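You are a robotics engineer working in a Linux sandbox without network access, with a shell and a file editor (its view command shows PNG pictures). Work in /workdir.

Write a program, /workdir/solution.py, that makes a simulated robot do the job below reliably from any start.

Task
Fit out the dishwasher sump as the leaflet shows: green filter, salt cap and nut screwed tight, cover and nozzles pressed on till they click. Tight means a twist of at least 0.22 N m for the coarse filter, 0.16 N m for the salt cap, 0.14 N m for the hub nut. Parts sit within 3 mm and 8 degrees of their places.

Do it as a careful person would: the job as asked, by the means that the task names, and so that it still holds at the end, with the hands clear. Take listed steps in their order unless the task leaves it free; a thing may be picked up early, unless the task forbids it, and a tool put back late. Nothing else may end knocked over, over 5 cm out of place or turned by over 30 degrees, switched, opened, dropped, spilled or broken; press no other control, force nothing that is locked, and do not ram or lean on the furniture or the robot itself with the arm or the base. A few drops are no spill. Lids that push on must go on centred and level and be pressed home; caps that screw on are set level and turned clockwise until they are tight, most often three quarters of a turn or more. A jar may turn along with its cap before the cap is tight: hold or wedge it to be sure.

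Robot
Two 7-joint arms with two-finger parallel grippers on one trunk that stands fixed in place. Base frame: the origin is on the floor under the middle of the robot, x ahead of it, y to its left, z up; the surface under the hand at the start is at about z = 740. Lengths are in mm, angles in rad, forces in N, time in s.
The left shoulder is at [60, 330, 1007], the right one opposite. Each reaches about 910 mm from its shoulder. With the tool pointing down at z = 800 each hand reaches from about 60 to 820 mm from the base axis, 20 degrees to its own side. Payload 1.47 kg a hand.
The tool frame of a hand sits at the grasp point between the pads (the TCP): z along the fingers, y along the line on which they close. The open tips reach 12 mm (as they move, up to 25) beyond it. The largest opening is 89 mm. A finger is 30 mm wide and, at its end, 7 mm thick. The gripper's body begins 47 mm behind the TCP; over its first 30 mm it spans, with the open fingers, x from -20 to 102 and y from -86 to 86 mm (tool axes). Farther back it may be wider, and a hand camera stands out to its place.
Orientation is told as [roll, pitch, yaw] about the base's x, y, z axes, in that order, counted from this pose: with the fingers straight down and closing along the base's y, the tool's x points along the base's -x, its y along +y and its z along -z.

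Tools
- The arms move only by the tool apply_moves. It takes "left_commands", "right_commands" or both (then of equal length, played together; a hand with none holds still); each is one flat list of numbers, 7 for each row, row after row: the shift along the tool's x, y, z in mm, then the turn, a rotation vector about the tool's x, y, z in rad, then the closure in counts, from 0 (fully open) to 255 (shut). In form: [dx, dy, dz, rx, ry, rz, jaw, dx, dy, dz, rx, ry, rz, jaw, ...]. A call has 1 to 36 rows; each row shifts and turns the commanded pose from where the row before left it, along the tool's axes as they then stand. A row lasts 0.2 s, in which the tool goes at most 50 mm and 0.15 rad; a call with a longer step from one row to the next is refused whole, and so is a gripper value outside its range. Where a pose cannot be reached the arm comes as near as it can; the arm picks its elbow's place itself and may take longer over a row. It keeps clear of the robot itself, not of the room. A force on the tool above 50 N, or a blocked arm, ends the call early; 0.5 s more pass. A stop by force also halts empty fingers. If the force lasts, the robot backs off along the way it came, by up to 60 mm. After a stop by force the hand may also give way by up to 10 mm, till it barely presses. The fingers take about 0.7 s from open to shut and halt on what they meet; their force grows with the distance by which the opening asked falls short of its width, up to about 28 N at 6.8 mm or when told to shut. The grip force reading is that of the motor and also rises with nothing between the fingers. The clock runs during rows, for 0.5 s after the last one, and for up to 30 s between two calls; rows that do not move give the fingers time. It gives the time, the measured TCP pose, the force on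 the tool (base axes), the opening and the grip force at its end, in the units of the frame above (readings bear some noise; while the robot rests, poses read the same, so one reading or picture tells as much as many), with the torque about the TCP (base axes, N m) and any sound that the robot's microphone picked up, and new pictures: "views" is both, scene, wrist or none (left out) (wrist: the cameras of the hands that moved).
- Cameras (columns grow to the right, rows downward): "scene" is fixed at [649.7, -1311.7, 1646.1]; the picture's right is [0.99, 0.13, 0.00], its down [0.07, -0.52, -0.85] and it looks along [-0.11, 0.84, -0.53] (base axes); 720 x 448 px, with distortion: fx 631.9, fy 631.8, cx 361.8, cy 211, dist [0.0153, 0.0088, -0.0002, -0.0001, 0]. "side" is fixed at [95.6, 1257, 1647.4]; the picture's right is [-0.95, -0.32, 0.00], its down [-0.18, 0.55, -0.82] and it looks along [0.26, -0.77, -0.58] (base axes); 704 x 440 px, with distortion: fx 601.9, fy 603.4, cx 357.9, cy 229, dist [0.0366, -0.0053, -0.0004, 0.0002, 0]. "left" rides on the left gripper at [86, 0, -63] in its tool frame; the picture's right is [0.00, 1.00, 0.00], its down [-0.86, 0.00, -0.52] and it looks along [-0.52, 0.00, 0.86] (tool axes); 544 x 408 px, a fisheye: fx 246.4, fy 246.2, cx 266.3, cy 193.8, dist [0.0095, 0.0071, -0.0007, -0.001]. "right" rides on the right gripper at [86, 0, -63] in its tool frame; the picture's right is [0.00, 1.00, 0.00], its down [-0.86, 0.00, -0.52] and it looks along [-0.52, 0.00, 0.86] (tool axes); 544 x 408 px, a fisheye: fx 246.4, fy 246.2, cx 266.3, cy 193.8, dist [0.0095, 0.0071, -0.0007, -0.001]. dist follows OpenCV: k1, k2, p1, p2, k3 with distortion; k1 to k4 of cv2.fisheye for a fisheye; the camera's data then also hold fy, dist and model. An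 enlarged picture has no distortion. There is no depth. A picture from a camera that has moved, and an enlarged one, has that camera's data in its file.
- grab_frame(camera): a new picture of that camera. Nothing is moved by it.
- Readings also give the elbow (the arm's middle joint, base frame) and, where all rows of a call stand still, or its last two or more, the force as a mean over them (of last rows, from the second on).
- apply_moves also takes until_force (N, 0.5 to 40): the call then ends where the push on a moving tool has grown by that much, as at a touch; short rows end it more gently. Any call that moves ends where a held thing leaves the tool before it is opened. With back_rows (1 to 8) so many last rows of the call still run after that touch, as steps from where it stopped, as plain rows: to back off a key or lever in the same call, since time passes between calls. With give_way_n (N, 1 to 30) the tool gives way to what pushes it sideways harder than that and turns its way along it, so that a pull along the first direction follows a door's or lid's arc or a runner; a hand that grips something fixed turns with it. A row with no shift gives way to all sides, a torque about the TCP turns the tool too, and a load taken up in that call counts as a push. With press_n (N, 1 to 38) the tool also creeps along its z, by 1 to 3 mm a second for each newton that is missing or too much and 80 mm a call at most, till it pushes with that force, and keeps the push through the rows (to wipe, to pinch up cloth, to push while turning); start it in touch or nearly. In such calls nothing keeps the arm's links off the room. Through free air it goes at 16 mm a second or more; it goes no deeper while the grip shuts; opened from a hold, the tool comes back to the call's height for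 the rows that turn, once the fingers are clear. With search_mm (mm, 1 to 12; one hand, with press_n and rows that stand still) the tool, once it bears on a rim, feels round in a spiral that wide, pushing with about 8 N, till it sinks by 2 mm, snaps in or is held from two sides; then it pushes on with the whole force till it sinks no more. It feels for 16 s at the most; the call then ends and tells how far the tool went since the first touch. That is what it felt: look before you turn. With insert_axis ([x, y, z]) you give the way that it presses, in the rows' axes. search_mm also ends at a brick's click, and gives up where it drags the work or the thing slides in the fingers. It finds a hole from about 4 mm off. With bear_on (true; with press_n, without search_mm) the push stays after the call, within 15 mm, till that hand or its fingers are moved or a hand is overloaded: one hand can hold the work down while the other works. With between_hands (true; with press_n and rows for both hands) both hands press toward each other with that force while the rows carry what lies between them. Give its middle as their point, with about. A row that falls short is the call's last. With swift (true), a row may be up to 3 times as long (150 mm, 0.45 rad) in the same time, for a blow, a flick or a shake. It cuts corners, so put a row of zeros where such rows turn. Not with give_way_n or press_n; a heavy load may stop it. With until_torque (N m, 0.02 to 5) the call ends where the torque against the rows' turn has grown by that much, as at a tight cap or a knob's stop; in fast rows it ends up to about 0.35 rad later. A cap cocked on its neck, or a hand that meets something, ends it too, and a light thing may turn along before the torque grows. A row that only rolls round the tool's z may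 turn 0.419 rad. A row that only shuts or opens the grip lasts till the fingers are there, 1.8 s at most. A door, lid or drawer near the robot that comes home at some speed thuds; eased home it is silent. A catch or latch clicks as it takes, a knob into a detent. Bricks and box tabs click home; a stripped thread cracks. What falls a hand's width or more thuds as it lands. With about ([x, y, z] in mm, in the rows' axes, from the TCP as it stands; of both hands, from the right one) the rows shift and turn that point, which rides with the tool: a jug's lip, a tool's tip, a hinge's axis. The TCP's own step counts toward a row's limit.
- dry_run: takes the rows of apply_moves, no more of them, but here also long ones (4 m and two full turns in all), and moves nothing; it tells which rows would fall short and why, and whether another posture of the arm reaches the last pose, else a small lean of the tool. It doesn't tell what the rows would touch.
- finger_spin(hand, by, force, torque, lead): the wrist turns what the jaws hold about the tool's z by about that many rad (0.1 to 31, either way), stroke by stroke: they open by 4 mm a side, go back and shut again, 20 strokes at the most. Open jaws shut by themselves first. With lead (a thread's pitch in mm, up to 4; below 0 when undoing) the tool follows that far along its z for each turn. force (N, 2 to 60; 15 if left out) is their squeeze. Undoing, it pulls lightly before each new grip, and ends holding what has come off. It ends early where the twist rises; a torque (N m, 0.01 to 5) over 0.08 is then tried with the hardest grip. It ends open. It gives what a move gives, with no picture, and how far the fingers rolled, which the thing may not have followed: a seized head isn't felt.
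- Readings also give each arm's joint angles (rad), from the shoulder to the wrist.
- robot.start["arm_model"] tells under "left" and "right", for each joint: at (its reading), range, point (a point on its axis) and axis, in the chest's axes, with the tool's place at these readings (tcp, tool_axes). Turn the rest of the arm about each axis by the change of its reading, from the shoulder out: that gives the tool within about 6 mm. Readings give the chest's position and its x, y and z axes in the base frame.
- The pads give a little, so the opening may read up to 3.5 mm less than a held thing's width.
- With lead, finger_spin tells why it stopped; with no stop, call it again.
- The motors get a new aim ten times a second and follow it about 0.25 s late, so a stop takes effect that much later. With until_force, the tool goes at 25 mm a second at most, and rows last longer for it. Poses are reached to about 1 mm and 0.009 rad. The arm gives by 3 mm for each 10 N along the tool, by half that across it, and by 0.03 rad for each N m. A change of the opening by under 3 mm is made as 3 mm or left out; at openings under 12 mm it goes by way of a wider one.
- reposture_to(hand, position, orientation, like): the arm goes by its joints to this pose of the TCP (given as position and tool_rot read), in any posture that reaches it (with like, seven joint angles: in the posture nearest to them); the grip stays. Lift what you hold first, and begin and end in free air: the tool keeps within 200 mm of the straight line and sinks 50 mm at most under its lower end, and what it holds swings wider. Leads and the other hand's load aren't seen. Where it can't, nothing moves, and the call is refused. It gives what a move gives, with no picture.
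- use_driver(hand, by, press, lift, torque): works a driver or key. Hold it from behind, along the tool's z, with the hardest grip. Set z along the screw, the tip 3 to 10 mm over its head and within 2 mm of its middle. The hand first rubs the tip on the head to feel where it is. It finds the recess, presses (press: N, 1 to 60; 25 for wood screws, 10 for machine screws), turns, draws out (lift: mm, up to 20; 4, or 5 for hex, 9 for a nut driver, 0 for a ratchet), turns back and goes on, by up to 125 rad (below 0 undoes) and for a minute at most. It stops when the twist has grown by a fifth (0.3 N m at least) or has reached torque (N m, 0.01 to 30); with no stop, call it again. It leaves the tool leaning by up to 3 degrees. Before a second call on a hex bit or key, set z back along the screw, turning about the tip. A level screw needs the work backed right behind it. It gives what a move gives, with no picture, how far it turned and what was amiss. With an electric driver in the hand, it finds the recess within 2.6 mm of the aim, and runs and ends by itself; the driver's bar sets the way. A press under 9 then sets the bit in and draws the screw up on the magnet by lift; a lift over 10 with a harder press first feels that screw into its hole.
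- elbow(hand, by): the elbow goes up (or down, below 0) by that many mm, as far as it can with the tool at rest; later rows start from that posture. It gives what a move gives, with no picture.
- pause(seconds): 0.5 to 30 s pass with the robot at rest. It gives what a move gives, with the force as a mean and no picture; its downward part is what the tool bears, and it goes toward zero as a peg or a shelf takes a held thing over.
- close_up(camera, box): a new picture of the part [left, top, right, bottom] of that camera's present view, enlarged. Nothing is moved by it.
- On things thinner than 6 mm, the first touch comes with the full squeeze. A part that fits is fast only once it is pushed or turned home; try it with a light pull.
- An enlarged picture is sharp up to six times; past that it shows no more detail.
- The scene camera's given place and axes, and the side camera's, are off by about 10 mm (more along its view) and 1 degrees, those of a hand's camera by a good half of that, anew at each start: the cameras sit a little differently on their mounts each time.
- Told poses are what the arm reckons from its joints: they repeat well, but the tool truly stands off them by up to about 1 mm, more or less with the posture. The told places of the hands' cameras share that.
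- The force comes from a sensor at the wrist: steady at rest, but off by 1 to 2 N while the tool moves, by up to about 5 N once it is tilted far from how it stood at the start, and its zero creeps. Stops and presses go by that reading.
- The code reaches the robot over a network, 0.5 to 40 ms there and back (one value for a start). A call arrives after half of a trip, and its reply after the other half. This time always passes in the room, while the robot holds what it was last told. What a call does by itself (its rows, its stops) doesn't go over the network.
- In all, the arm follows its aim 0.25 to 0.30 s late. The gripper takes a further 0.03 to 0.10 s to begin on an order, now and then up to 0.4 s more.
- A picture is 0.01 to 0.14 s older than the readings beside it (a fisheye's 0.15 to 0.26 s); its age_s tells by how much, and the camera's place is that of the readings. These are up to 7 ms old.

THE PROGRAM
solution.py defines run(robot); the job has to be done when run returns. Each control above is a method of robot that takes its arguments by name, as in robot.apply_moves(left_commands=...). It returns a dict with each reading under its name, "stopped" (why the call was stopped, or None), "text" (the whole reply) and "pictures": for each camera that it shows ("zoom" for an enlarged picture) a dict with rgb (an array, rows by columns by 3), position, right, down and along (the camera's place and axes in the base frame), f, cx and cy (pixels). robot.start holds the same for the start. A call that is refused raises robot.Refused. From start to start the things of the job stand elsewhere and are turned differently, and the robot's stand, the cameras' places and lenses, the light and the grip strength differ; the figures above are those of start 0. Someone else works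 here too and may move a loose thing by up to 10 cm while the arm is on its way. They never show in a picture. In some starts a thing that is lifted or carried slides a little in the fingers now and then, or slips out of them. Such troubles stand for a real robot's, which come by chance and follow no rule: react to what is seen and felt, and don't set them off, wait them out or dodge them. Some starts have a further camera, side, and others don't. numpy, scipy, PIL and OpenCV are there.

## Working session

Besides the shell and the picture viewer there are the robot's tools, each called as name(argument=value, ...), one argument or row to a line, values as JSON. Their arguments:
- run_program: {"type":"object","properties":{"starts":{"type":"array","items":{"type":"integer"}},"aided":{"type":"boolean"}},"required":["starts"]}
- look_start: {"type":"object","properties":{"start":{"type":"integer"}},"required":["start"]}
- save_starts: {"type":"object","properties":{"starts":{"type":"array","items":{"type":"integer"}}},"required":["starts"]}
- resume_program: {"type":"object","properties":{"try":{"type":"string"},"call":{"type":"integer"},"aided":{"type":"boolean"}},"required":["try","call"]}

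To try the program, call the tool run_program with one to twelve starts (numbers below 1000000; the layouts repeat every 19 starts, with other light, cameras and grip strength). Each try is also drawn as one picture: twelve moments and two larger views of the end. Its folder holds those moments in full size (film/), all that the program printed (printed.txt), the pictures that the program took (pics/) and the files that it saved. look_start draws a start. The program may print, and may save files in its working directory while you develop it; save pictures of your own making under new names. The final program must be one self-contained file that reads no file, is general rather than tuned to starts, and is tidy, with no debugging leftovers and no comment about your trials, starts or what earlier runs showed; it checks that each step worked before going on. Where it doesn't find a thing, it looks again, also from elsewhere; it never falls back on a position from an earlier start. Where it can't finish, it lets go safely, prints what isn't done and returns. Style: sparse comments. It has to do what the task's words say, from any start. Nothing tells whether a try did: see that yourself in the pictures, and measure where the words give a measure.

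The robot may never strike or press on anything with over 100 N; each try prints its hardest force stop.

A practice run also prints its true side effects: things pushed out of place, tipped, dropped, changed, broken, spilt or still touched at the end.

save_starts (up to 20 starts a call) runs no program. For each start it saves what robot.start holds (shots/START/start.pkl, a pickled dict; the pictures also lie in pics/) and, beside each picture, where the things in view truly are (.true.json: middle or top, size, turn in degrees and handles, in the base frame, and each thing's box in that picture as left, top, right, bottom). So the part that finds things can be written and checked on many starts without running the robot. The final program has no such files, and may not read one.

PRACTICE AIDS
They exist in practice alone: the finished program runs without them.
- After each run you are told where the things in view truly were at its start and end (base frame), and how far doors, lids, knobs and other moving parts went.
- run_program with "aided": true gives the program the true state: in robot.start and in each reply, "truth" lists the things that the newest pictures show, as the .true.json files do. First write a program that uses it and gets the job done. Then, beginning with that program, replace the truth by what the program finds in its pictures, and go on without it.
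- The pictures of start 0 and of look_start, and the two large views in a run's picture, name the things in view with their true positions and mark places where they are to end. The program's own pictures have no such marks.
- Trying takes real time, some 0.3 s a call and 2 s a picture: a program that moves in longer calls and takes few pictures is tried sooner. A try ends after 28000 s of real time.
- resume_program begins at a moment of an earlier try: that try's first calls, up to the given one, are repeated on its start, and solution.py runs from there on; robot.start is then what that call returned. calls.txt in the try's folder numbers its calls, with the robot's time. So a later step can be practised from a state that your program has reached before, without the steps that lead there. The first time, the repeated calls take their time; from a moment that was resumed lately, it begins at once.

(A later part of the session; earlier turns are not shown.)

run_program(
  starts=[70,78,79,80,81,82,93,64],
)

```text
start 70: the program ran to its end; ended at 1660 s after 1305 calls; force stops 0; side effects: none; picture: runs/048_start70/film.png
truly, at the start (base frame, mm): dishwasher sump middle [600.0, -16.0, 805.0], turned 14.0 degrees; pump impeller middle [465.0, 155.0, 750.0], turned 134.0 degrees; check valve middle [665.0, 307.0, 762.0], turned 123.0 degrees; sieve plate middle [754.0, 490.0, 759.0], turned 28.0 degrees; fine filter middle [604.0, 534.0, 774.0], turned 160.0 degrees; bearing ring middle [610.0, -305.0, 757.0], turned -90.0 degrees; spare spray arm middle [547.0, -459.0, 754.0], turned 166.0 degrees; pump cover middle [641.0, 179.0, 752.0], turned 52.0 degrees; coarse filter middle [613.0, 373.0, 778.0], turned -92.0 degrees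; salt cap middle [482.0, 390.0, 757.0], turned -124.0 degrees; hub nut middle [697.0, -225.0, 756.0], turned 109.0 degrees; orange nozzle middle [624.0, -256.0, 757.0], turned -25.0 degrees; teal nozzle middle [483.0, -189.0, 757.0], turned -155.0 degrees; teal nozzle middle [519.0, -362.0, 757.0], turned 50.0 degrees; teal nozzle middle [637.0, -365.0, 757.0], turned 137.0 degrees; teal nozzle middle [428.0, 40.0, 749.0], turned 83.0 degrees
truly, at the end (base frame, mm): dishwasher sump middle [601.0, -17.0, 805.0], turned 15.0 degrees; pump impeller middle [647.0, -49.0, 810.0], turned 103.0 degrees; check valve middle [701.0, -34.0, 804.0], turned 92.0 degrees; sieve plate middle [551.0, -44.0, 809.0], turned 16.0 degrees; fine filter middle [552.0, -44.0, 784.0], turned 116.0 degrees; bearing ring middle [585.0, 41.0, 842.0], turned -62.0 degrees; spare spray arm middle [585.0, 41.0, 853.0], turned -164.0 degrees; pump cover middle [647.0, -49.0, 813.0], turned 37.0 degrees; coarse filter middle [552.0, -44.0, 804.0], turned 15.0 degrees; salt cap middle [666.0, 57.0, 809.0], turned 29.0 degrees; hub nut middle [585.0, 41.0, 870.0], turned -38.0 degrees; orange nozzle middle [456.0, 4.0, 863.0], turned 131.0 degrees; teal nozzle middle [676.0, 66.0, 863.0], turned 94.0 degrees; teal nozzle middle [494.0, 15.0, 863.0], turned 133.0 degrees; teal nozzle middle [638.0, 56.0, 863.0], turned 67.0 degrees; teal nozzle middle [532.0, 26.0, 863.0], turned 81.0 degrees

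start 78: the program ran to its end; ended at 1781 s after 1373 calls; force stops 0; side effects: none; picture: runs/048_start78/film.png
truly, at the start (base frame, mm): dishwasher sump middle [502.0, 75.0, 805.0], turned -95.0 degrees; pump impeller middle [325.0, 299.0, 754.0], turned 98.0 degrees; check valve middle [519.0, 244.0, 751.0], turned -120.0 degrees; sieve plate middle [656.0, 440.0, 761.0], turned -40.0 degrees; fine filter middle [437.0, 527.0, 778.0], turned 109.0 degrees; bearing ring middle [527.0, -281.0, 757.0], turned -92.0 degrees; spare spray arm middle [585.0, -438.0, 753.0], turned 169.0 degrees; pump cover middle [655.0, 287.0, 760.0], turned -167.0 degrees; coarse filter middle [483.0, 396.0, 778.0], turned -93.0 degrees; salt cap middle [357.0, 437.0, 757.0], turned -37.0 degrees; hub nut middle [346.0, 25.0, 748.0], turned 36.0 degrees; orange nozzle middle [577.0, -104.0, 749.0], turned -76.0 degrees; teal nozzle middle [319.0, -375.0, 749.0], turned 102.0 degrees; teal nozzle middle [505.0, -209.0, 757.0], turned -102.0 degrees; teal nozzle middle [595.0, -304.0, 757.0], turned -7.0 degrees; teal nozzle middle [585.0, -221.0, 757.0], turned -125.0 degrees
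truly, at the end (base frame, mm): dishwasher sump middle [502.0, 76.0, 805.0], turned -95.0 degrees; pump impeller middle [456.0, 43.0, 810.0], turned 61.0 degrees; check valve middle [451.0, -12.0, 804.0], turned 95.0 degrees; sieve plate middle [493.0, 132.0, 809.0], turned -95.0 degrees; fine filter middle [493.0, 132.0, 784.0], turned 59.0 degrees; bearing ring middle [562.0, 70.0, 842.0], turned -62.0 degrees; spare spray arm middle [562.0, 70.0, 853.0], turned -95.0 degrees; pump cover middle [456.0, 43.0, 813.0], turned 162.0 degrees; coarse filter middle [493.0, 131.0, 804.0], turned -96.0 degrees; salt cap middle [549.0, -11.0, 809.0], turned 63.0 degrees; hub nut middle [562.0, 71.0, 870.0], turned -125.0 degrees; orange nozzle middle [550.0, -64.0, 863.0], turned 170.0 degrees; teal nozzle middle [554.0, -24.0, 863.0], turned 96.0 degrees; teal nozzle middle [566.0, 125.0, 863.0], turned 173.0 degrees; teal nozzle middle [570.0, 165.0, 863.0], turned 150.0 degrees; teal nozzle middle [557.0, 16.0, 863.0], turned -139.0 degrees
Setback: no free way was found for the right hand.
Setback: the spray arm is no longer where it was.
Setback: no free way was found for the right hand.

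start 79: the program ran to its end; ended at 1685 s after 1324 calls; force stops 0; side effects: none; picture: runs/048_start79/film.png
truly, at the start (base frame, mm): dishwasher sump middle [480.0, 80.0, 805.0], turned -89.0 degrees; pump impeller middle [312.0, 81.0, 750.0], turned 27.0 degrees; check valve middle [264.0, 424.0, 751.0], turned 103.0 degrees; sieve plate middle [555.0, 519.0, 757.0], turned 163.0 degrees; fine filter middle [423.0, 530.0, 774.0], turned 32.0 degrees; bearing ring middle [460.0, -255.0, 757.0], turned -90.0 degrees; spare spray arm middle [455.0, -412.0, 755.0], turned -42.0 degrees; pump cover middle [312.0, 294.0, 760.0], turned 70.0 degrees; coarse filter middle [481.0, 332.0, 778.0], turned -167.0 degrees; salt cap middle [308.0, 182.0, 749.0], turned -163.0 degrees; hub nut middle [466.0, -95.0, 748.0], turned -76.0 degrees; orange nozzle middle [315.0, -136.0, 757.0], turned -107.0 degrees; teal nozzle middle [282.0, -33.0, 749.0], turned 29.0 degrees; teal nozzle middle [592.0, -49.0, 749.0], turned 86.0 degrees; teal nozzle middle [315.0, 18.0, 749.0], turned -29.0 degrees; teal nozzle middle [509.0, -224.0, 757.0], turned -168.0 degrees
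truly, at the end (base frame, mm): dishwasher sump middle [480.0, 80.0, 805.0], turned -89.0 degrees; pump impeller middle [438.0, 43.0, 810.0], turned 34.0 degrees; check valve middle [438.0, -13.0, 804.0], turned 174.0 degrees; sieve plate middle [466.0, 134.0, 809.0], turned 91.0 degrees; fine filter middle [467.0, 134.0, 784.0], turned -36.0 degrees; bearing ring middle [540.0, 81.0, 842.0], turned -60.0 degrees; spare spray arm middle [540.0, 80.0, 853.0], turned 91.0 degrees; pump cover middle [438.0, 43.0, 813.0], turned 41.0 degrees; coarse filter middle [466.0, 134.0, 804.0], turned -90.0 degrees; salt cap middle [535.0, -2.0, 809.0], turned -59.0 degrees; hub nut middle [540.0, 81.0, 870.0], turned 120.0 degrees; orange nozzle middle [543.0, -54.0, 863.0], turned -135.0 degrees; teal nozzle middle [538.0, 175.0, 863.0], turned 168.0 degrees; teal nozzle middle [539.0, 135.0, 863.0], turned 10.0 degrees; teal nozzle middle [541.0, 25.0, 863.0], turned -165.0 degrees; teal nozzle middle [542.0, -15.0, 863.0], turned -155.0 degrees
Setback: the coarse filter is no longer where it was.

start 80: the program ran to its end; ended at 1558 s after 1241 calls; force stops 0; side effects: none; picture: runs/048_start80/film.png
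truly, at the start (base frame, mm): dishwasher sump middle [648.0, -87.0, 805.0], turned 177.0 degrees; pump impeller middle [439.0, 283.0, 755.0], turned -3.0 degrees; check valve middle [468.0, -29.0, 754.0], turned -166.0 degrees; sieve plate middle [713.0, 146.0, 761.0], turned -13.0 degrees; fine filter middle [573.0, 345.0, 778.0], turned 39.0 degrees; bearing ring middle [630.0, -395.0, 757.0], turned -90.0 degrees; spare spray arm middle [619.0, -485.0, 756.0], turned 0.0 degrees; pump cover middle [439.0, 64.0, 752.0], turned -15.0 degrees; coarse filter middle [598.0, 220.0, 778.0], turned 70.0 degrees; salt cap middle [695.0, 352.0, 754.0], turned 46.0 degrees; hub nut middle [475.0, -576.0, 748.0], turned 154.0 degrees; orange nozzle middle [444.0, -237.0, 749.0], turned 27.0 degrees; teal nozzle middle [441.0, -100.0, 749.0], turned 92.0 degrees; teal nozzle middle [654.0, -279.0, 757.0], turned -154.0 degrees; teal nozzle middle [483.0, -74.0, 749.0], turned -167.0 degrees; teal nozzle middle [413.0, -145.0, 749.0], turned -10.0 degrees
truly, at the end (base frame, mm): dishwasher sump middle [648.0, -88.0, 805.0], turned 177.0 degrees; pump impeller middle [615.0, -42.0, 810.0], turned -49.0 degrees; check valve middle [559.0, -39.0, 804.0], turned -171.0 degrees; sieve plate middle [704.0, -78.0, 809.0], turned -3.0 degrees; fine filter middle [704.0, -78.0, 784.0], turned -19.0 degrees; bearing ring middle [644.0, -148.0, 842.0], turned -68.0 degrees; spare spray arm middle [644.0, -148.0, 853.0], turned -4.0 degrees; pump cover middle [615.0, -43.0, 813.0], turned -14.0 degrees; coarse filter middle [704.0, -78.0, 804.0], turned 176.0 degrees; salt cap middle [563.0, -137.0, 809.0], turned -155.0 degrees; hub nut middle [644.0, -148.0, 870.0], turned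 22.0 degrees; orange nozzle middle [510.0, -139.0, 864.0], turned 130.0 degrees; teal nozzle middle [739.0, -154.0, 863.0], turned -102.0 degrees; teal nozzle middle [699.0, -151.0, 863.0], turned -72.0 degrees; teal nozzle middle [590.0, -144.0, 863.0], turned 104.0 degrees; teal nozzle middle [550.0, -142.0, 863.0], turned -102.0 degrees

start 81: the program ran to its end; ended at 1939 s after 1468 calls; force stops 0; side effects: none; picture: runs/048_start81/film.png
truly, at the start (base frame, mm): dishwasher sump middle [399.0, -78.0, 805.0], turned -90.0 degrees; pump impeller middle [576.0, -69.0, 750.0], turned 153.0 degrees; check valve middle [468.0, -234.0, 754.0], turned 6.0 degrees; sieve plate middle [582.0, 319.0, 759.0], turned 35.0 degrees; fine filter middle [419.0, 428.0, 770.0], turned 2.0 degrees; bearing ring middle [418.0, -443.0, 757.0], turned -89.0 degrees; spare spray arm middle [396.0, -612.0, 753.0], turned -166.0 degrees; pump cover middle [296.0, 165.0, 760.0], turned 19.0 degrees; coarse filter middle [354.0, 244.0, 778.0], turned -20.0 degrees; salt cap middle [263.0, 361.0, 757.0], turned 174.0 degrees; hub nut middle [258.0, -307.0, 753.0], turned 127.0 degrees; orange nozzle middle [244.0, -201.0, 749.0], turned 161.0 degrees; teal nozzle middle [212.0, -366.0, 749.0], turned 141.0 degrees; teal nozzle middle [418.0, -519.0, 757.0], turned 48.0 degrees; teal nozzle middle [361.0, -246.0, 749.0], turned -1.0 degrees; teal nozzle middle [267.0, -102.0, 749.0], turned 8.0 degrees
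truly, at the end (base frame, mm): dishwasher sump middle [399.0, -78.0, 805.0], turned -90.0 degrees; pump impeller middle [356.0, -115.0, 810.0], turned 157.0 degrees; check valve middle [357.0, -170.0, 804.0], turned 18.0 degrees; sieve plate middle [385.0, -24.0, 809.0], turned -90.0 degrees; fine filter middle [385.0, -23.0, 784.0], turned -63.0 degrees; bearing ring middle [459.0, -78.0, 842.0], turned -40.0 degrees; spare spray arm middle [458.0, -78.0, 853.0], turned -90.0 degrees; pump cover middle [356.0, -115.0, 813.0], turned -8.0 degrees; coarse filter middle [385.0, -23.0, 804.0], turned 90.0 degrees; salt cap middle [453.0, -160.0, 809.0], turned -68.0 degrees; hub nut middle [459.0, -78.0, 870.0], turned -39.0 degrees; orange nozzle middle [459.0, -213.0, 863.0], turned -177.0 degrees; teal nozzle middle [458.0, 16.0, 863.0], turned -27.0 degrees; teal nozzle middle [459.0, -173.0, 863.0], turned 13.0 degrees; teal nozzle middle [459.0, -133.0, 863.0], turned 173.0 degrees; teal nozzle middle [458.0, -23.0, 863.0], turned 125.0 degrees
Setback: the orange nozzle slipped from the fingers.

start 82: the program ran to its end; ended at 1706 s after 1354 calls; force stops 0; side effects: none; picture: runs/048_start82/film.png
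truly, at the start (base frame, mm): dishwasher sump middle [440.0, -11.0, 805.0], turned 85.0 degrees; pump impeller middle [471.0, 487.0, 756.0], turned 67.0 degrees; check valve middle [361.0, 217.0, 762.0], turned 139.0 degrees; sieve plate middle [492.0, 381.0, 764.0], turned -87.0 degrees; fine filter middle [288.0, 180.0, 774.0], turned 97.0 degrees; bearing ring middle [427.0, -297.0, 757.0], turned -89.0 degrees; spare spray arm middle [373.0, -450.0, 755.0], turned 142.0 degrees; pump cover middle [267.0, 67.0, 752.0], turned -143.0 degrees; coarse filter middle [381.0, 376.0, 778.0], turned -53.0 degrees; salt cap middle [240.0, 284.0, 757.0], turned 134.0 degrees; hub nut middle [253.0, -5.0, 748.0], turned -72.0 degrees; orange nozzle middle [383.0, -237.0, 757.0], turned -110.0 degrees; teal nozzle middle [314.0, -303.0, 757.0], turned 48.0 degrees; teal nozzle middle [263.0, -251.0, 757.0], turned 159.0 degrees; teal nozzle middle [479.0, -255.0, 757.0], turned -118.0 degrees; teal nozzle middle [520.0, -206.0, 757.0], turned 162.0 degrees
truly, at the end (base frame, mm): dishwasher sump middle [440.0, -11.0, 805.0], turned 85.0 degrees; pump impeller middle [486.0, 22.0, 810.0], turned -18.0 degrees; check valve middle [491.0, 78.0, 804.0], turned 128.0 degrees; sieve plate middle [449.0, -67.0, 809.0], turned -95.0 degrees; fine filter middle [448.0, -67.0, 784.0], turned 97.0 degrees; bearing ring middle [381.0, -6.0, 842.0], turned -48.0 degrees; spare spray arm middle [380.0, -5.0, 853.0], turned -94.0 degrees; pump cover middle [486.0, 22.0, 813.0], turned -123.0 degrees; coarse filter middle [449.0, -67.0, 804.0], turned -95.0 degrees; salt cap middle [393.0, 75.0, 809.0], turned -29.0 degrees; hub nut middle [380.0, -6.0, 870.0], turned 100.0 degrees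; orange nozzle middle [370.0, -140.0, 863.0], turned -45.0 degrees; teal nozzle middle [373.0, -100.0, 863.0], turned 119.0 degrees; teal nozzle middle [384.0, 49.0, 863.0], turned 137.0 degrees; teal nozzle middle [376.0, -60.0, 863.0], turned 147.0 degrees; teal nozzle middle [387.0, 89.0, 863.0], turned 44.0 degrees
Setback: the teal nozzle did not find its socket.

start 93: the program ran to its end; ended at 1678 s after 1301 calls; force stops 0; side effects: none; picture: runs/048_start93/film.png
truly, at the start (base frame, mm): dishwasher sump middle [560.0, -29.0, 805.0], turned -91.0 degrees; pump impeller middle [610.0, 479.0, 750.0], turned -154.0 degrees; check valve middle [712.0, -49.0, 754.0], turned -129.0 degrees; sieve plate middle [766.0, 266.0, 754.0], turned -159.0 degrees; fine filter middle [456.0, 178.0, 778.0], turned 121.0 degrees; bearing ring middle [573.0, -359.0, 757.0], turned -88.0 degrees; spare spray arm middle [622.0, -488.0, 756.0], turned 178.0 degrees; pump cover middle [576.0, 159.0, 760.0], turned 95.0 degrees; coarse filter middle [546.0, 246.0, 778.0], turned -88.0 degrees; salt cap middle [593.0, 387.0, 756.0], turned 151.0 degrees; hub nut middle [651.0, -380.0, 756.0], turned -30.0 degrees; orange nozzle middle [684.0, -292.0, 757.0], turned -19.0 degrees; teal nozzle middle [694.0, -122.0, 749.0], turned 58.0 degrees; teal nozzle middle [414.0, -226.0, 749.0], turned 10.0 degrees; teal nozzle middle [422.0, -91.0, 749.0], turned 76.0 degrees; teal nozzle middle [460.0, -402.0, 757.0], turned -57.0 degrees
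truly, at the end (base frame, mm): dishwasher sump middle [560.0, -29.0, 805.0], turned -91.0 degrees; pump impeller middle [516.0, -64.0, 810.0], turned 151.0 degrees; check valve middle [514.0, -120.0, 804.0], turned -117.0 degrees; sieve plate middle [547.0, 26.0, 809.0], turned 89.0 degrees; fine filter middle [547.0, 26.0, 784.0], turned 69.0 degrees; bearing ring middle [620.0, -30.0, 842.0], turned -47.0 degrees; spare spray arm middle [619.0, -30.0, 853.0], turned -92.0 degrees; pump cover middle [516.0, -64.0, 813.0], turned 76.0 degrees; coarse filter middle [548.0, 26.0, 804.0], turned 88.0 degrees; salt cap middle [612.0, -112.0, 809.0], turned -103.0 degrees; hub nut middle [620.0, -30.0, 870.0], turned -174.0 degrees; orange nozzle middle [624.0, 104.0, 863.0], turned 150.0 degrees; teal nozzle middle [621.0, 25.0, 863.0], turned 159.0 degrees; teal nozzle middle [623.0, 64.0, 863.0], turned 169.0 degrees; teal nozzle middle [617.0, -85.0, 863.0], turned -170.0 degrees; teal nozzle middle [616.0, -125.0, 864.0], turned -147.0 degrees
Setback: the sieve plate slipped from the fingers.

start 64: the program ran to its end; ended at 1618 s after 1117 calls; force stops 0; side effects: none; picture: runs/048_start64/film.png
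truly, at the start (base frame, mm): dishwasher sump middle [606.0, 50.0, 805.0], turned 91.0 degrees; pump impeller middle [595.0, 298.0, 758.0], turned -17.0 degrees; check valve middle [664.0, 231.0, 754.0], turned 5.0 degrees; sieve plate middle [705.0, 449.0, 764.0], turned 76.0 degrees; fine filter middle [539.0, 539.0, 778.0], turned -95.0 degrees; bearing ring middle [610.0, -255.0, 757.0], turned -90.0 degrees; spare spray arm middle [671.0, -345.0, 756.0], turned -6.0 degrees; pump cover middle [440.0, 449.0, 758.0], turned -34.0 degrees; coarse filter middle [587.0, 404.0, 778.0], turned -96.0 degrees; salt cap middle [520.0, 336.0, 757.0], turned 83.0 degrees; hub nut middle [744.0, 118.0, 748.0], turned -84.0 degrees; orange nozzle middle [571.0, -439.0, 749.0], turned 123.0 degrees; teal nozzle middle [607.0, -151.0, 757.0], turned 148.0 degrees; teal nozzle middle [744.0, -109.0, 749.0], turned -14.0 degrees; teal nozzle middle [522.0, -413.0, 749.0], turned 103.0 degrees; teal nozzle middle [403.0, -272.0, 749.0], turned -180.0 degrees
truly, at the end (base frame, mm): dishwasher sump middle [607.0, 50.0, 805.0], turned 91.0 degrees; pump impeller middle [649.0, 87.0, 810.0], turned -40.0 degrees; check valve middle [648.0, 142.0, 804.0], turned -4.0 degrees; sieve plate middle [620.0, -5.0, 809.0], turned 91.0 degrees; fine filter middle [621.0, -5.0, 784.0], turned -173.0 degrees; bearing ring middle [546.0, 49.0, 842.0], turned -57.0 degrees; spare spray arm middle [547.0, 48.0, 853.0], turned -70.0 degrees; pump cover middle [649.0, 87.0, 813.0], turned -95.0 degrees; coarse filter middle [621.0, -5.0, 804.0], turned -90.0 degrees; salt cap middle [551.0, 131.0, 809.0], turned -100.0 degrees; hub nut middle [744.0, 118.0, 748.0], turned -84.0 degrees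; orange nozzle middle [571.0, -439.0, 749.0], turned 123.0 degrees; teal nozzle middle [639.0, -462.0, 749.0], turned -120.0 degrees; teal nozzle middle [460.0, -80.0, 749.0], turned -103.0 degrees; teal nozzle middle [522.0, -413.0, 749.0], turned 103.0 degrees; teal nozzle middle [403.0, -272.0, 749.0], turned -180.0 degrees
Setback: the fingers met something beside the spray arm.
Setback: the hub nut was not found.
Setback: no way was found to take the hub nut.
Setback: no way was found to take the hub nut.
Setback: no way was found to take the hub nut.
Setback: no way was found to take the hub nut.
Setback: no way was found to take the hub nut.
Setback: no way was found to take the hub nut.
Setback: no way was found to take the hub nut.
Gave up: no way was found to take the hub nut. Not done: hub nut, teal nozzle, teal nozzle, teal nozzle, teal nozzle, orange nozzle, orange nozzle.
```

```bash
cd /workdir; grep -vE "^ *[0-9]+ +[0-9.]+ +\. |sink" runs/048_start64/log.txt | grep -E "=====|hub nut|bring_out|SETBACK|detour|turn_arm" | cut -c1-200 | head -70
```

```text
 109  154.5     fit#16 spot hub nut v [8] score 1.05 [744.04 118.19 741.81] tilt 2.6>-157 yaw -0.2 moved [-0.29  0.04  1.8 ] [ 1.03 -2.39 -0.2 ]
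 109  154.5 ===== check valve cpu 51
 109  154.5 > bring_out hub nut
 109  154.5 > settings  hub nut
 109  154.5 > study left hub nut
 120  204.9     fit#24 study hub nut v [30, 31] score 0.48 [743.88 118.09 739.79] tilt 1.0>150 yaw -85.9 moved [ 0.06  0.11 -2.01] [  1.2    1.66 -85.7 ]
 120  204.9     fit#25 study hub nut v [30, 31] score 0.48 [743.88 118.09 739.79] tilt 1.0>148 yaw 6.6 moved [ 0.05  0.11 -2.01] [-1.72  1.53  6.75]
 120  204.9     fit#26 study hub nut v [30, 31] score 0.48 [743.89 118.09 739.79] tilt 1.0>150 yaw -179.0 moved [ 0.06  0.11 -2.02] [   5.01    0.88 -178.7 ]
 120  204.9 < bring_out None cpu 3.4
 120  204.9 > bring_out teal nozzle
 132  225.3 > detour teal nozzle 
 132  225.3 < detour <right cost 5.2 [ 743.58 -110.47  770.14] tilt 30.1>-121 yaw -121.0 w 18+12 q [ 0.26  0.9  -0.01  1.42  0.74  0.57 -1.36]> <right cost 2.9 [458.5  -79.13 771.12] tilt 30.1>150 yaw
 147  251.7 < bring_out None cpu 5.4
 147  251.7 > bring_out teal nozzle
 156  262.6 > detour teal nozzle 
 156  262.6 < detour <right cost 0.8 [ 614.76 -154.66  775.27] tilt 0.0>-14 yaw 150.4 w 18+12 q [ 0.29  0.62  0.01  1.76 -0.01  0.77  0.83]> <right cost 0.8 [ 647.37 -464.26  767.46] tilt 0.0>-30 yaw 
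 169  287.6 < bring_out None cpu 9.0
 169  287.6 > bring_out impeller
 169  287.6 > bring_out orange nozzle
 180  303.2 > detour orange nozzle 
 180  303.2 < detour <right cost 3.8 [ 629.63 -110.25  767.1 ] tilt 0.0>178 yaw 88.1 w 18+12 q [ 0.39  0.72 -0.03  1.61  0.02  0.81  1.96]> <right cost 0.8 [ 581.74 -196.99  775.47] tilt 0.1>-120 yaw 
 191  321.6 < bring_out None cpu 5.0
 239  375.3 ===== impeller cpu 80
 282  419.3 ===== pump cover cpu 83
 335  473.3 ===== salt cap cpu 88
 423  603.5 ===== sieve plate cpu 93
 465  651.8 ===== fine filter cpu 96
 522  704.0 ===== coarse filter cpu 99
 598  797.3 ===== bearing ring cpu 104
 648  846.8 ===== spray arm cpu 106
 648  846.8 > bring_out hub nut
 648  846.8 > settings  hub nut
 648  846.8 > study left hub nut
 659  867.5     fit#115 study hub nut v [110, 111] score 0.53 [743.92 118.13 739.54] tilt 0.7>147 yaw 5.5 moved [ 0.13  0.15 -2.27] [-1.57  1.73  5.66]
 659  867.5     fit#116 study hub nut v [110, 111] score 0.53 [743.92 118.13 739.54] tilt 0.7>147 yaw 5.5 moved [ 0.13  0.15 -2.27] [-1.57  1.73  5.66]
 659  867.5     fit#117 study hub nut v [110, 111] score 0.53 [743.92 118.13 739.54] tilt 0.7>147 yaw 5.5 moved [ 0.13  0.15 -2.27] [-1.57  1.73  5.66]
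 659  867.5 < bring_out None cpu 4.1
 659  867.5 > bring_out teal nozzle
 659  867.5 > bring_out orange nozzle
 671  892.0   ! SETBACK in pick the fingers met something beside the spray arm
 744  992.4 ===== hub nut cpu 131
 744  992.4 > study left hub nut
 755 1015.5     fit#136 study hub nut v [128, 129] score 0.53 [743.85 118.2  739.43] tilt 0.8>152 yaw 7.0 moved [ 0.04  0.21 -2.38] [-1.62  1.61  7.14]
 755 1015.5     fit#137 study hub nut v [128, 129] score 0.53 [743.82 118.22 739.44] tilt 0.7>150 yaw -0.2 moved [ 0.02  0.22 -2.36] [-1.38  1.75  0.  ]
 755 1015.5     fit#138 study hub nut v [128, 129] score 0.53 [743.84 118.18 739.44] tilt 0.9>146 yaw -0.0 moved [ 0.03  0.21 -2.36] [-1.53  1.65  0.18]
 755 1015.5 > search hub nut
 761 1024.3     fit#139 spot hub nut v [131, 130] score 1.00 [743.65 118.86 739.33] tilt 2.4>-82 yaw -86.3 moved [-0.31  4.52 -0.68] [  1.69   2.06 -86.32]
 761 1024.3     fit#140 spot hub nut v [131] score 0.00 [696.13  27.59 759.85] tilt 101.5>3 yaw -168.3 moved [-6.04  0.07 10.25] [ -4.55 101.41   1.33]
 761 1024.3     fit#141 spot hub nut v [131, 130] score 0.30 [864.48 257.26 750.24] tilt 17.4>-125 yaw -1.2 moved [-0.88 -4.71  9.88] [14.31 -9.91  0.05]
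 761 1024.3 > study left hub nut
 769 1036.6     fit#142 study hub nut v [132, 133] score 0.50 [743.88 118.1  739.52] tilt 1.0>142 yaw 0.0 moved [ 0.07 -0.33  0.2 ] [-2.81 -2.24 86.32]
 769 1036.6     fit#143 study hub nut v [132, 133] score 0.50 [743.88 118.13 739.53] tilt 1.0>148 yaw -86.3 moved [ 0.07 -0.32  0.2 ] [-2.92 -1.15 -0.01]
 769 1036.6     fit#144 study hub nut v [132, 133] score 0.50 [743.87 118.11 739.53] tilt 1.0>142 yaw -179.9 moved [ 0.07 -0.33  0.2 ] [ -1.92   0.57 -93.56]
 826 1102.5     fit#145 spot hub nut v [142] score 1.08 [744.63 118.67 738.28] tilt 3.6>-152 yaw 90.8 moved [ 2.18  0.43 -1.73] [-1.24 -3.85 90.76]
 826 1102.5     fit#146 spot hub nut v [147, 150, 146] score 0.00 [ 533.95 -248.49  762.91] tilt 81.9>-148 yaw -147.8 moved [-0.75  3.3   8.04] [ 100.39   28.87 -115.7 ]
 826 1102.5     fit#147 spot hub nut v [150, 147, 146] score 0.00 [ 520.82 -218.19  763.57] tilt 90.4>63 yaw 154.8 moved [-3.61  0.97  7.51] [-38.19  88.86  62.01]
 826 1102.5     fit#148 spot hub nut v [150, 147, 146] score 0.00 [ 517.01 -164.02  760.61] tilt 95.2>0 yaw -97.4 moved [-1.02  2.    3.88] [-28.65  92.01 -25.87]
 826 1102.5     fit#149 spot hub nut v [148, 150, 147] score 0.00 [ 470.06 -259.48  759.86] tilt 90.5>34 yaw 137.1 moved [ 0.69 -1.    3.8 ] [-25.36  88.12  28.21]
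 826 1102.5     fit#150 spot hub nut v [148, 150, 147] score 0.00 [ 467.77 -210.27  758.41] tilt 90.4>-3 yaw 88.0 moved [-0.24  1.35  2.36] [23.75 87.79 19.48]
 826 1102.5     fit#151 spot hub nut v [150, 148, 149] score 0.00 [ 468.06 -159.66  764.19] tilt 87.8>-29 yaw 57.0 moved [-0.94 -1.53  8.49] [41.95 77.18 -0.72]
 826 1102.5     fit#152 spot hub nut v [149, 150] score 0.00 [464.98 -78.42 758.43] tilt 26.9>-126 yaw -89.2 moved [ 0.84 -1.34 -1.71] [ 29.51   5.1  -90.41]
 826 1102.5     fit#153 spot hub nut v [150, 147, 151] score 0.00 [ 571.56 -196.58  746.08] tilt 12.2>-138 yaw -24.5 moved [ 0.31  2.29 -2.1 ] [  9.93  -7.21 -23.9 ]
 826 1102.5     fit#154 spot hub nut v [144, 147] score 0.00 [ 530.42 -419.9   761.43] tilt 46.1>111 yaw 85.5 moved [ 2.37 -2.51  1.28] [-46.26  22.09  87.13]
 826 1102.5     fit#155 spot hub nut v [147, 146, 151] score 0.00 [ 614.05 -259.22  757.06] tilt 77.7>139 yaw 68.5 moved [-3.84  1.92 -4.23] [-88.23   7.88  88.93]
 826 1102.5     fit#156 spot hub nut v [145, 144, 147] score 0.00 [ 641.98 -455.46  757.86] tilt 35.4>-113 yaw -85.9 moved [ 0.15  0.28 -1.69] [ 36.42  14.67 -87.22]
 826 1102.5     fit#157 spot hub nut v [150, 141, 151] score 0.59 [521.32 -56.84 798.23] tilt 26.7>-67 yaw 7.8 moved [-1.26  1.86 -3.04] [25.05  9.2   5.99]
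 826 1102.5     fit#158 spot hub nut v [151, 150] score 0.63 [669.67 -57.27 801.99] tilt 16.4>-14 yaw 102.3 moved [-0.14  2.17  1.25] [ 17.2    7.7  102.49]
 826 1102.5     fit#159 spot hub nut v [142, 141] score 0.61 [664.73 162.71 784.22] tilt 17.1>-45 yaw -88.8 moved [ -3.61   5.05 -16.55] [  0.41  18.88 -86.82]
 826 1102.5 > study left hub nut
 837 1126.7     fit#160 study hub nut v [152, 153] score 0.44 [743.98 118.   739.47] tilt 1.4>144 yaw 0.0 moved [-0.36 -0.33  1.2 ] [  1.49   2.36 -90.76]
```

```bash
cd /workdir; wc -l src/*; ./py dev/ov.py 048_start64 /tmp/o.png 24 115 136 2>&1 | tail -5; cat src/c_vision.py
```

```text
  223 src/a_geom.py
   93 src/b_parts.py
  120 src/c2_spot.py
  162 src/c_vision.py
  321 src/d_arm.py
  167 src/e_plan.py
  256 src/f_robot.py
  563 src/g_job.py
 1905 total


# ---------------------------------------------------------------- fitting shapes to pictures

# ln(green / red), ln(green / blue) and their spread
COLOURS = {"red": (-0.9, 0.3, 0.22), "orange": (-0.5, 0.65, 0.14), "yellow": (-0.11, 0.68, 0.12),
           "wood": (-0.1, 0.29, 0.1), "grey": (-0.02, 0.03, 0.06),
           "green": (0.43, 0.22, 0.12), "teal": (0.75, 0.05, 0.14), "blue": (0.45, -0.35, 0.16)}

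# search widths of a fine fit in mm; the agreement of a thing that is seen; the scores of a likely and of a sure find
FINE, SEEN, LIKELY, SURE = (1.5, 1, 0.7, 0.5, 0.4, 0.3, 0.3), 0.28, 0.56, 0.9


def chroma(rgb):
    tones = np.log(cv2.GaussianBlur(rgb.astype(np.float32), (0, 0), 1.0) + 8)
    return tones[..., 1:2] - tones[..., ::2]


def table_tone(views):
    """The table's colour in these pictures: that of the greenest wide area."""
    tones = np.concatenate([chroma(view.rgb)[::6, ::6].reshape(-1, 2) for view in views])
    low, high = np.percentile(tones[:, 0], [70, 90])
    return np.median(tones[(tones[:, 0] >= low) & (tones[:, 0] <= high)], 0).tolist()


def colour_shares(rgb, table):
    """How surely (0 to 255) each pixel has each colour, once the cast that shows on the table is taken out."""
    cast = (table[0] - table[1]) / 2 + 0.02
    a, b = np.moveaxis(chroma(rgb) + np.float32([-cast, cast]), -1, 0)
    colours = {**COLOURS, "mint": (table[0] - cast, table[1] + cast, 0.06)}
    odds = {name: (1 + ((a - p) ** 2 + (b - q) ** 2) / (2 * s) ** 2) ** -4 for name, (p, q, s) in colours.items()}
    total = sum(odds.values())
    return {name: (255 * odd / total + 0.5).astype(np.uint8) for name, odd in odds.items()}


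class View:
    """An enlarged hand-camera picture; `blinds` are the (shape, pose) of things that may stand in its way."""

    def __init__(self, picture, tool, lens, blinds):
        self.tool, self.lens, self.blinds = tool, lens, blinds
        self.f, self.centre = picture["f"], np.array([picture["cx"], picture["cy"]])
        self.rgb = np.ascontiguousarray(picture["rgb"])
        self.size = np.array(self.rgb.shape[1::-1])

    @property
    def camera(self):
        return self.tool @ self.lens.mount

    def shares(self):
        return colour_shares(self.rgb, self.lens.table)

    def project(self, points):
        q = self.camera.local(points)
        return self.f * q[..., :2] / np.maximum(q[..., 2:], 1.0) + self.centre

    def rays(self, pixels):
        q = (np.asarray(pixels, float) - self.centre) / self.f
        return unit(np.concatenate([q, np.ones_like(q[..., :1])], -1) @ self.camera.R.T)

    def at_height(self, pixels, z):
        rays, eye = self.rays(pixels), self.camera.p
        return eye + rays * (z - eye[2]) / np.minimum(rays[..., 2:], -1e-3)

    def shows(self, points):
        pixels = self.project(points)
        seen = (pixels > 4).all(1) & (pixels < self.size - 5).all(1)
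        for shape, pose in self.blinds:
            if seen.any():
                seen[seen] = ~shape.hides(pose.local(points[seen]), pose.local(self.camera.p))
        return seen

    def edges(self, shape, pose):
        points, tangents = shape.edges(pose.local(self.camera.p))
        seen = self.shows(pose(points))
        return points[seen], tangents[seen]

    def overlap(self, kind, pose):
        """How well the kind's outline covers the pixels of its colour round about, from 0 to 1."""
        centre, eye = pose(kind.shape.centre), self.camera.p
        span = np.linspace(-1, 1, 22) * (kind.shape.radius + 4)
        points = centre + np.array(list(itertools.product(span, span, [0]))) @ swing(Z, centre - eye).T
        points = points[self.shows(points)]
        if len(points) < 30:
            return 0.0
        inside = np.isfinite(kind.shape.first_hit(pose.local(eye), unit(points - eye) @ pose.R))
        share = self.shares[kind.colour][tuple(np.rint(self.project(points)).astype(int).T[::-1])] / 255
        return float((share * inside).sum() / (np.maximum(share, inside).sum() + 1))

    @functools.lru_cache(12)
    def tones(self, stride):
        return cv2.GaussianBlur(16 * np.sqrt(self.rgb.astype(np.float32) + 8), (0, 0), 0.75 * stride)

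    def sample(self, pixels, stride):
        return cv2.remap(self.tones(stride), pixels.astype(np.float32), None, cv2.INTER_LINEAR, borderMode=cv2.BORDER_REPLICATE)

    def match(self, points, tangents, spread):
        """For each edge point: the way to the likeliest edge in the picture, in mm, and how sure that is."""
        camera = self.camera
        q, t = camera.local(points), tangents @ camera.R
        flat = q[:, :2] / q[:, 2:]
        along = unit(t[:, :2] - flat * t[:, 2:])
        across = along[:, ::-1] * [1, -1]
        slope = np.c_[across, -(across * flat).sum(1)] * self.f / q[:, 2:]
        scale = np.linalg.norm(slope, axis=1)
        span = 2.5 * spread * scale.mean()
        stride = 1 if span < 14 else 2 if span < 36 else 4
        steps = np.arange(-int(max(4, span / stride)) - 2, int(max(4, span / stride)) + 3) * stride
        line = (self.f * flat + self.centre)[:, None] + steps[:, None] * across[:, None]
        profile = sum(self.sample(line + k * stride * along[:, None], stride) for k in (-2, 0, 2)) / 3
        rise = np.linalg.norm(profile[:, 2:] - profile[:, :-2], axis=2) / 2
        before, here, after = rise[:, :-2], rise[:, 1:-1], rise[:, 2:]
        finer = np.clip(0.5 * (before - after) / np.minimum(before - 2 * here + after, -1e-6), -0.5, 0.5)
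        offsets = (steps[2:-2] + stride * finer) / scale[:, None]
        belief = ((here >= before) & (here > after)) * here ** 2 / (here ** 2 + 16) * np.exp(-(offsets / spread) ** 2 / 2)
        best = np.arange(len(points)), belief.argmax(1)
        return offsets[best], belief[best], (slope / scale[:, None]) @ camera.R.T


def doubt(shift, twist, axes=np.eye(3)):
    """The information in a pose that is known to within these mm and rad along the given axes."""
    both = np.kron(np.eye(2), axes)
    return both @ np.diag(1 / np.r_[np.broadcast_to(shift, 3), np.broadcast_to(twist, 3)] ** 2) @ both.T


def fit(shape, pose, views, spreads, known=None, guess=None, lens=None):
    """Moves a shape onto its edges in the views, and with `lens` the camera's mount too: (pose, agreement)."""
    known, guess = doubt(30, 0.6) if known is None else known, guess or pose
    drawn, agreement = None, 0.0
    for spread in spreads:
        centre = pose(shape.centre)
        if drawn is None or norm(centre - drawn(shape.centre)) > 3 or norm(turn_of(pose.R @ drawn.R.T)) > 0.04:
            drawn, edges = pose, [view.edges(shape, pose) for view in views]
        H, b = np.eye(12), np.zeros(12)
        H[:6, :6] = known
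        b[:6] = known @ np.r_[guess(shape.centre) - centre, turn_of(guess.R @ pose.R.T)]
        if lens:
            back = lens.mount.inv() @ lens.told
            H[6:, 6:] = doubt(6, 0.012)
            b[6:] = H[6:, 6:] @ np.r_[back.p, turn_of(back.R)]
        beliefs = []
        for view, (points, tangents) in zip(views, edges):
            if len(points) < 8:
                continue
            points = pose(points)
            offsets, belief, normals = view.match(points, tangents @ pose.R.T, spread)
            J = np.c_[normals, np.cross(points - centre, normals), np.zeros((len(points), 6))]
            if lens:
                inner = normals @ view.camera.R
                J[:, 6:] = -np.c_[inner, np.cross(view.camera.local(points), inner)]
            weights = belief * min(1, 60 / len(points)) / (0.4 * spread) ** 2
            H += J.T @ (J * weights[:, None])
            b += J.T @ (weights * offsets)
            beliefs.append(belief)
        if not beliefs:
            return pose, 0.0
        step = np.linalg.solve(H, b)
        pose = pose.turned(turn(step[3:6]), centre) + step[:3]
        if lens:
            lens.mount = lens.mount @ Pose(step[6:9], turn(step[9:]))
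        agreement = float(np.concatenate(beliefs).mean())
    return pose, agreement
```

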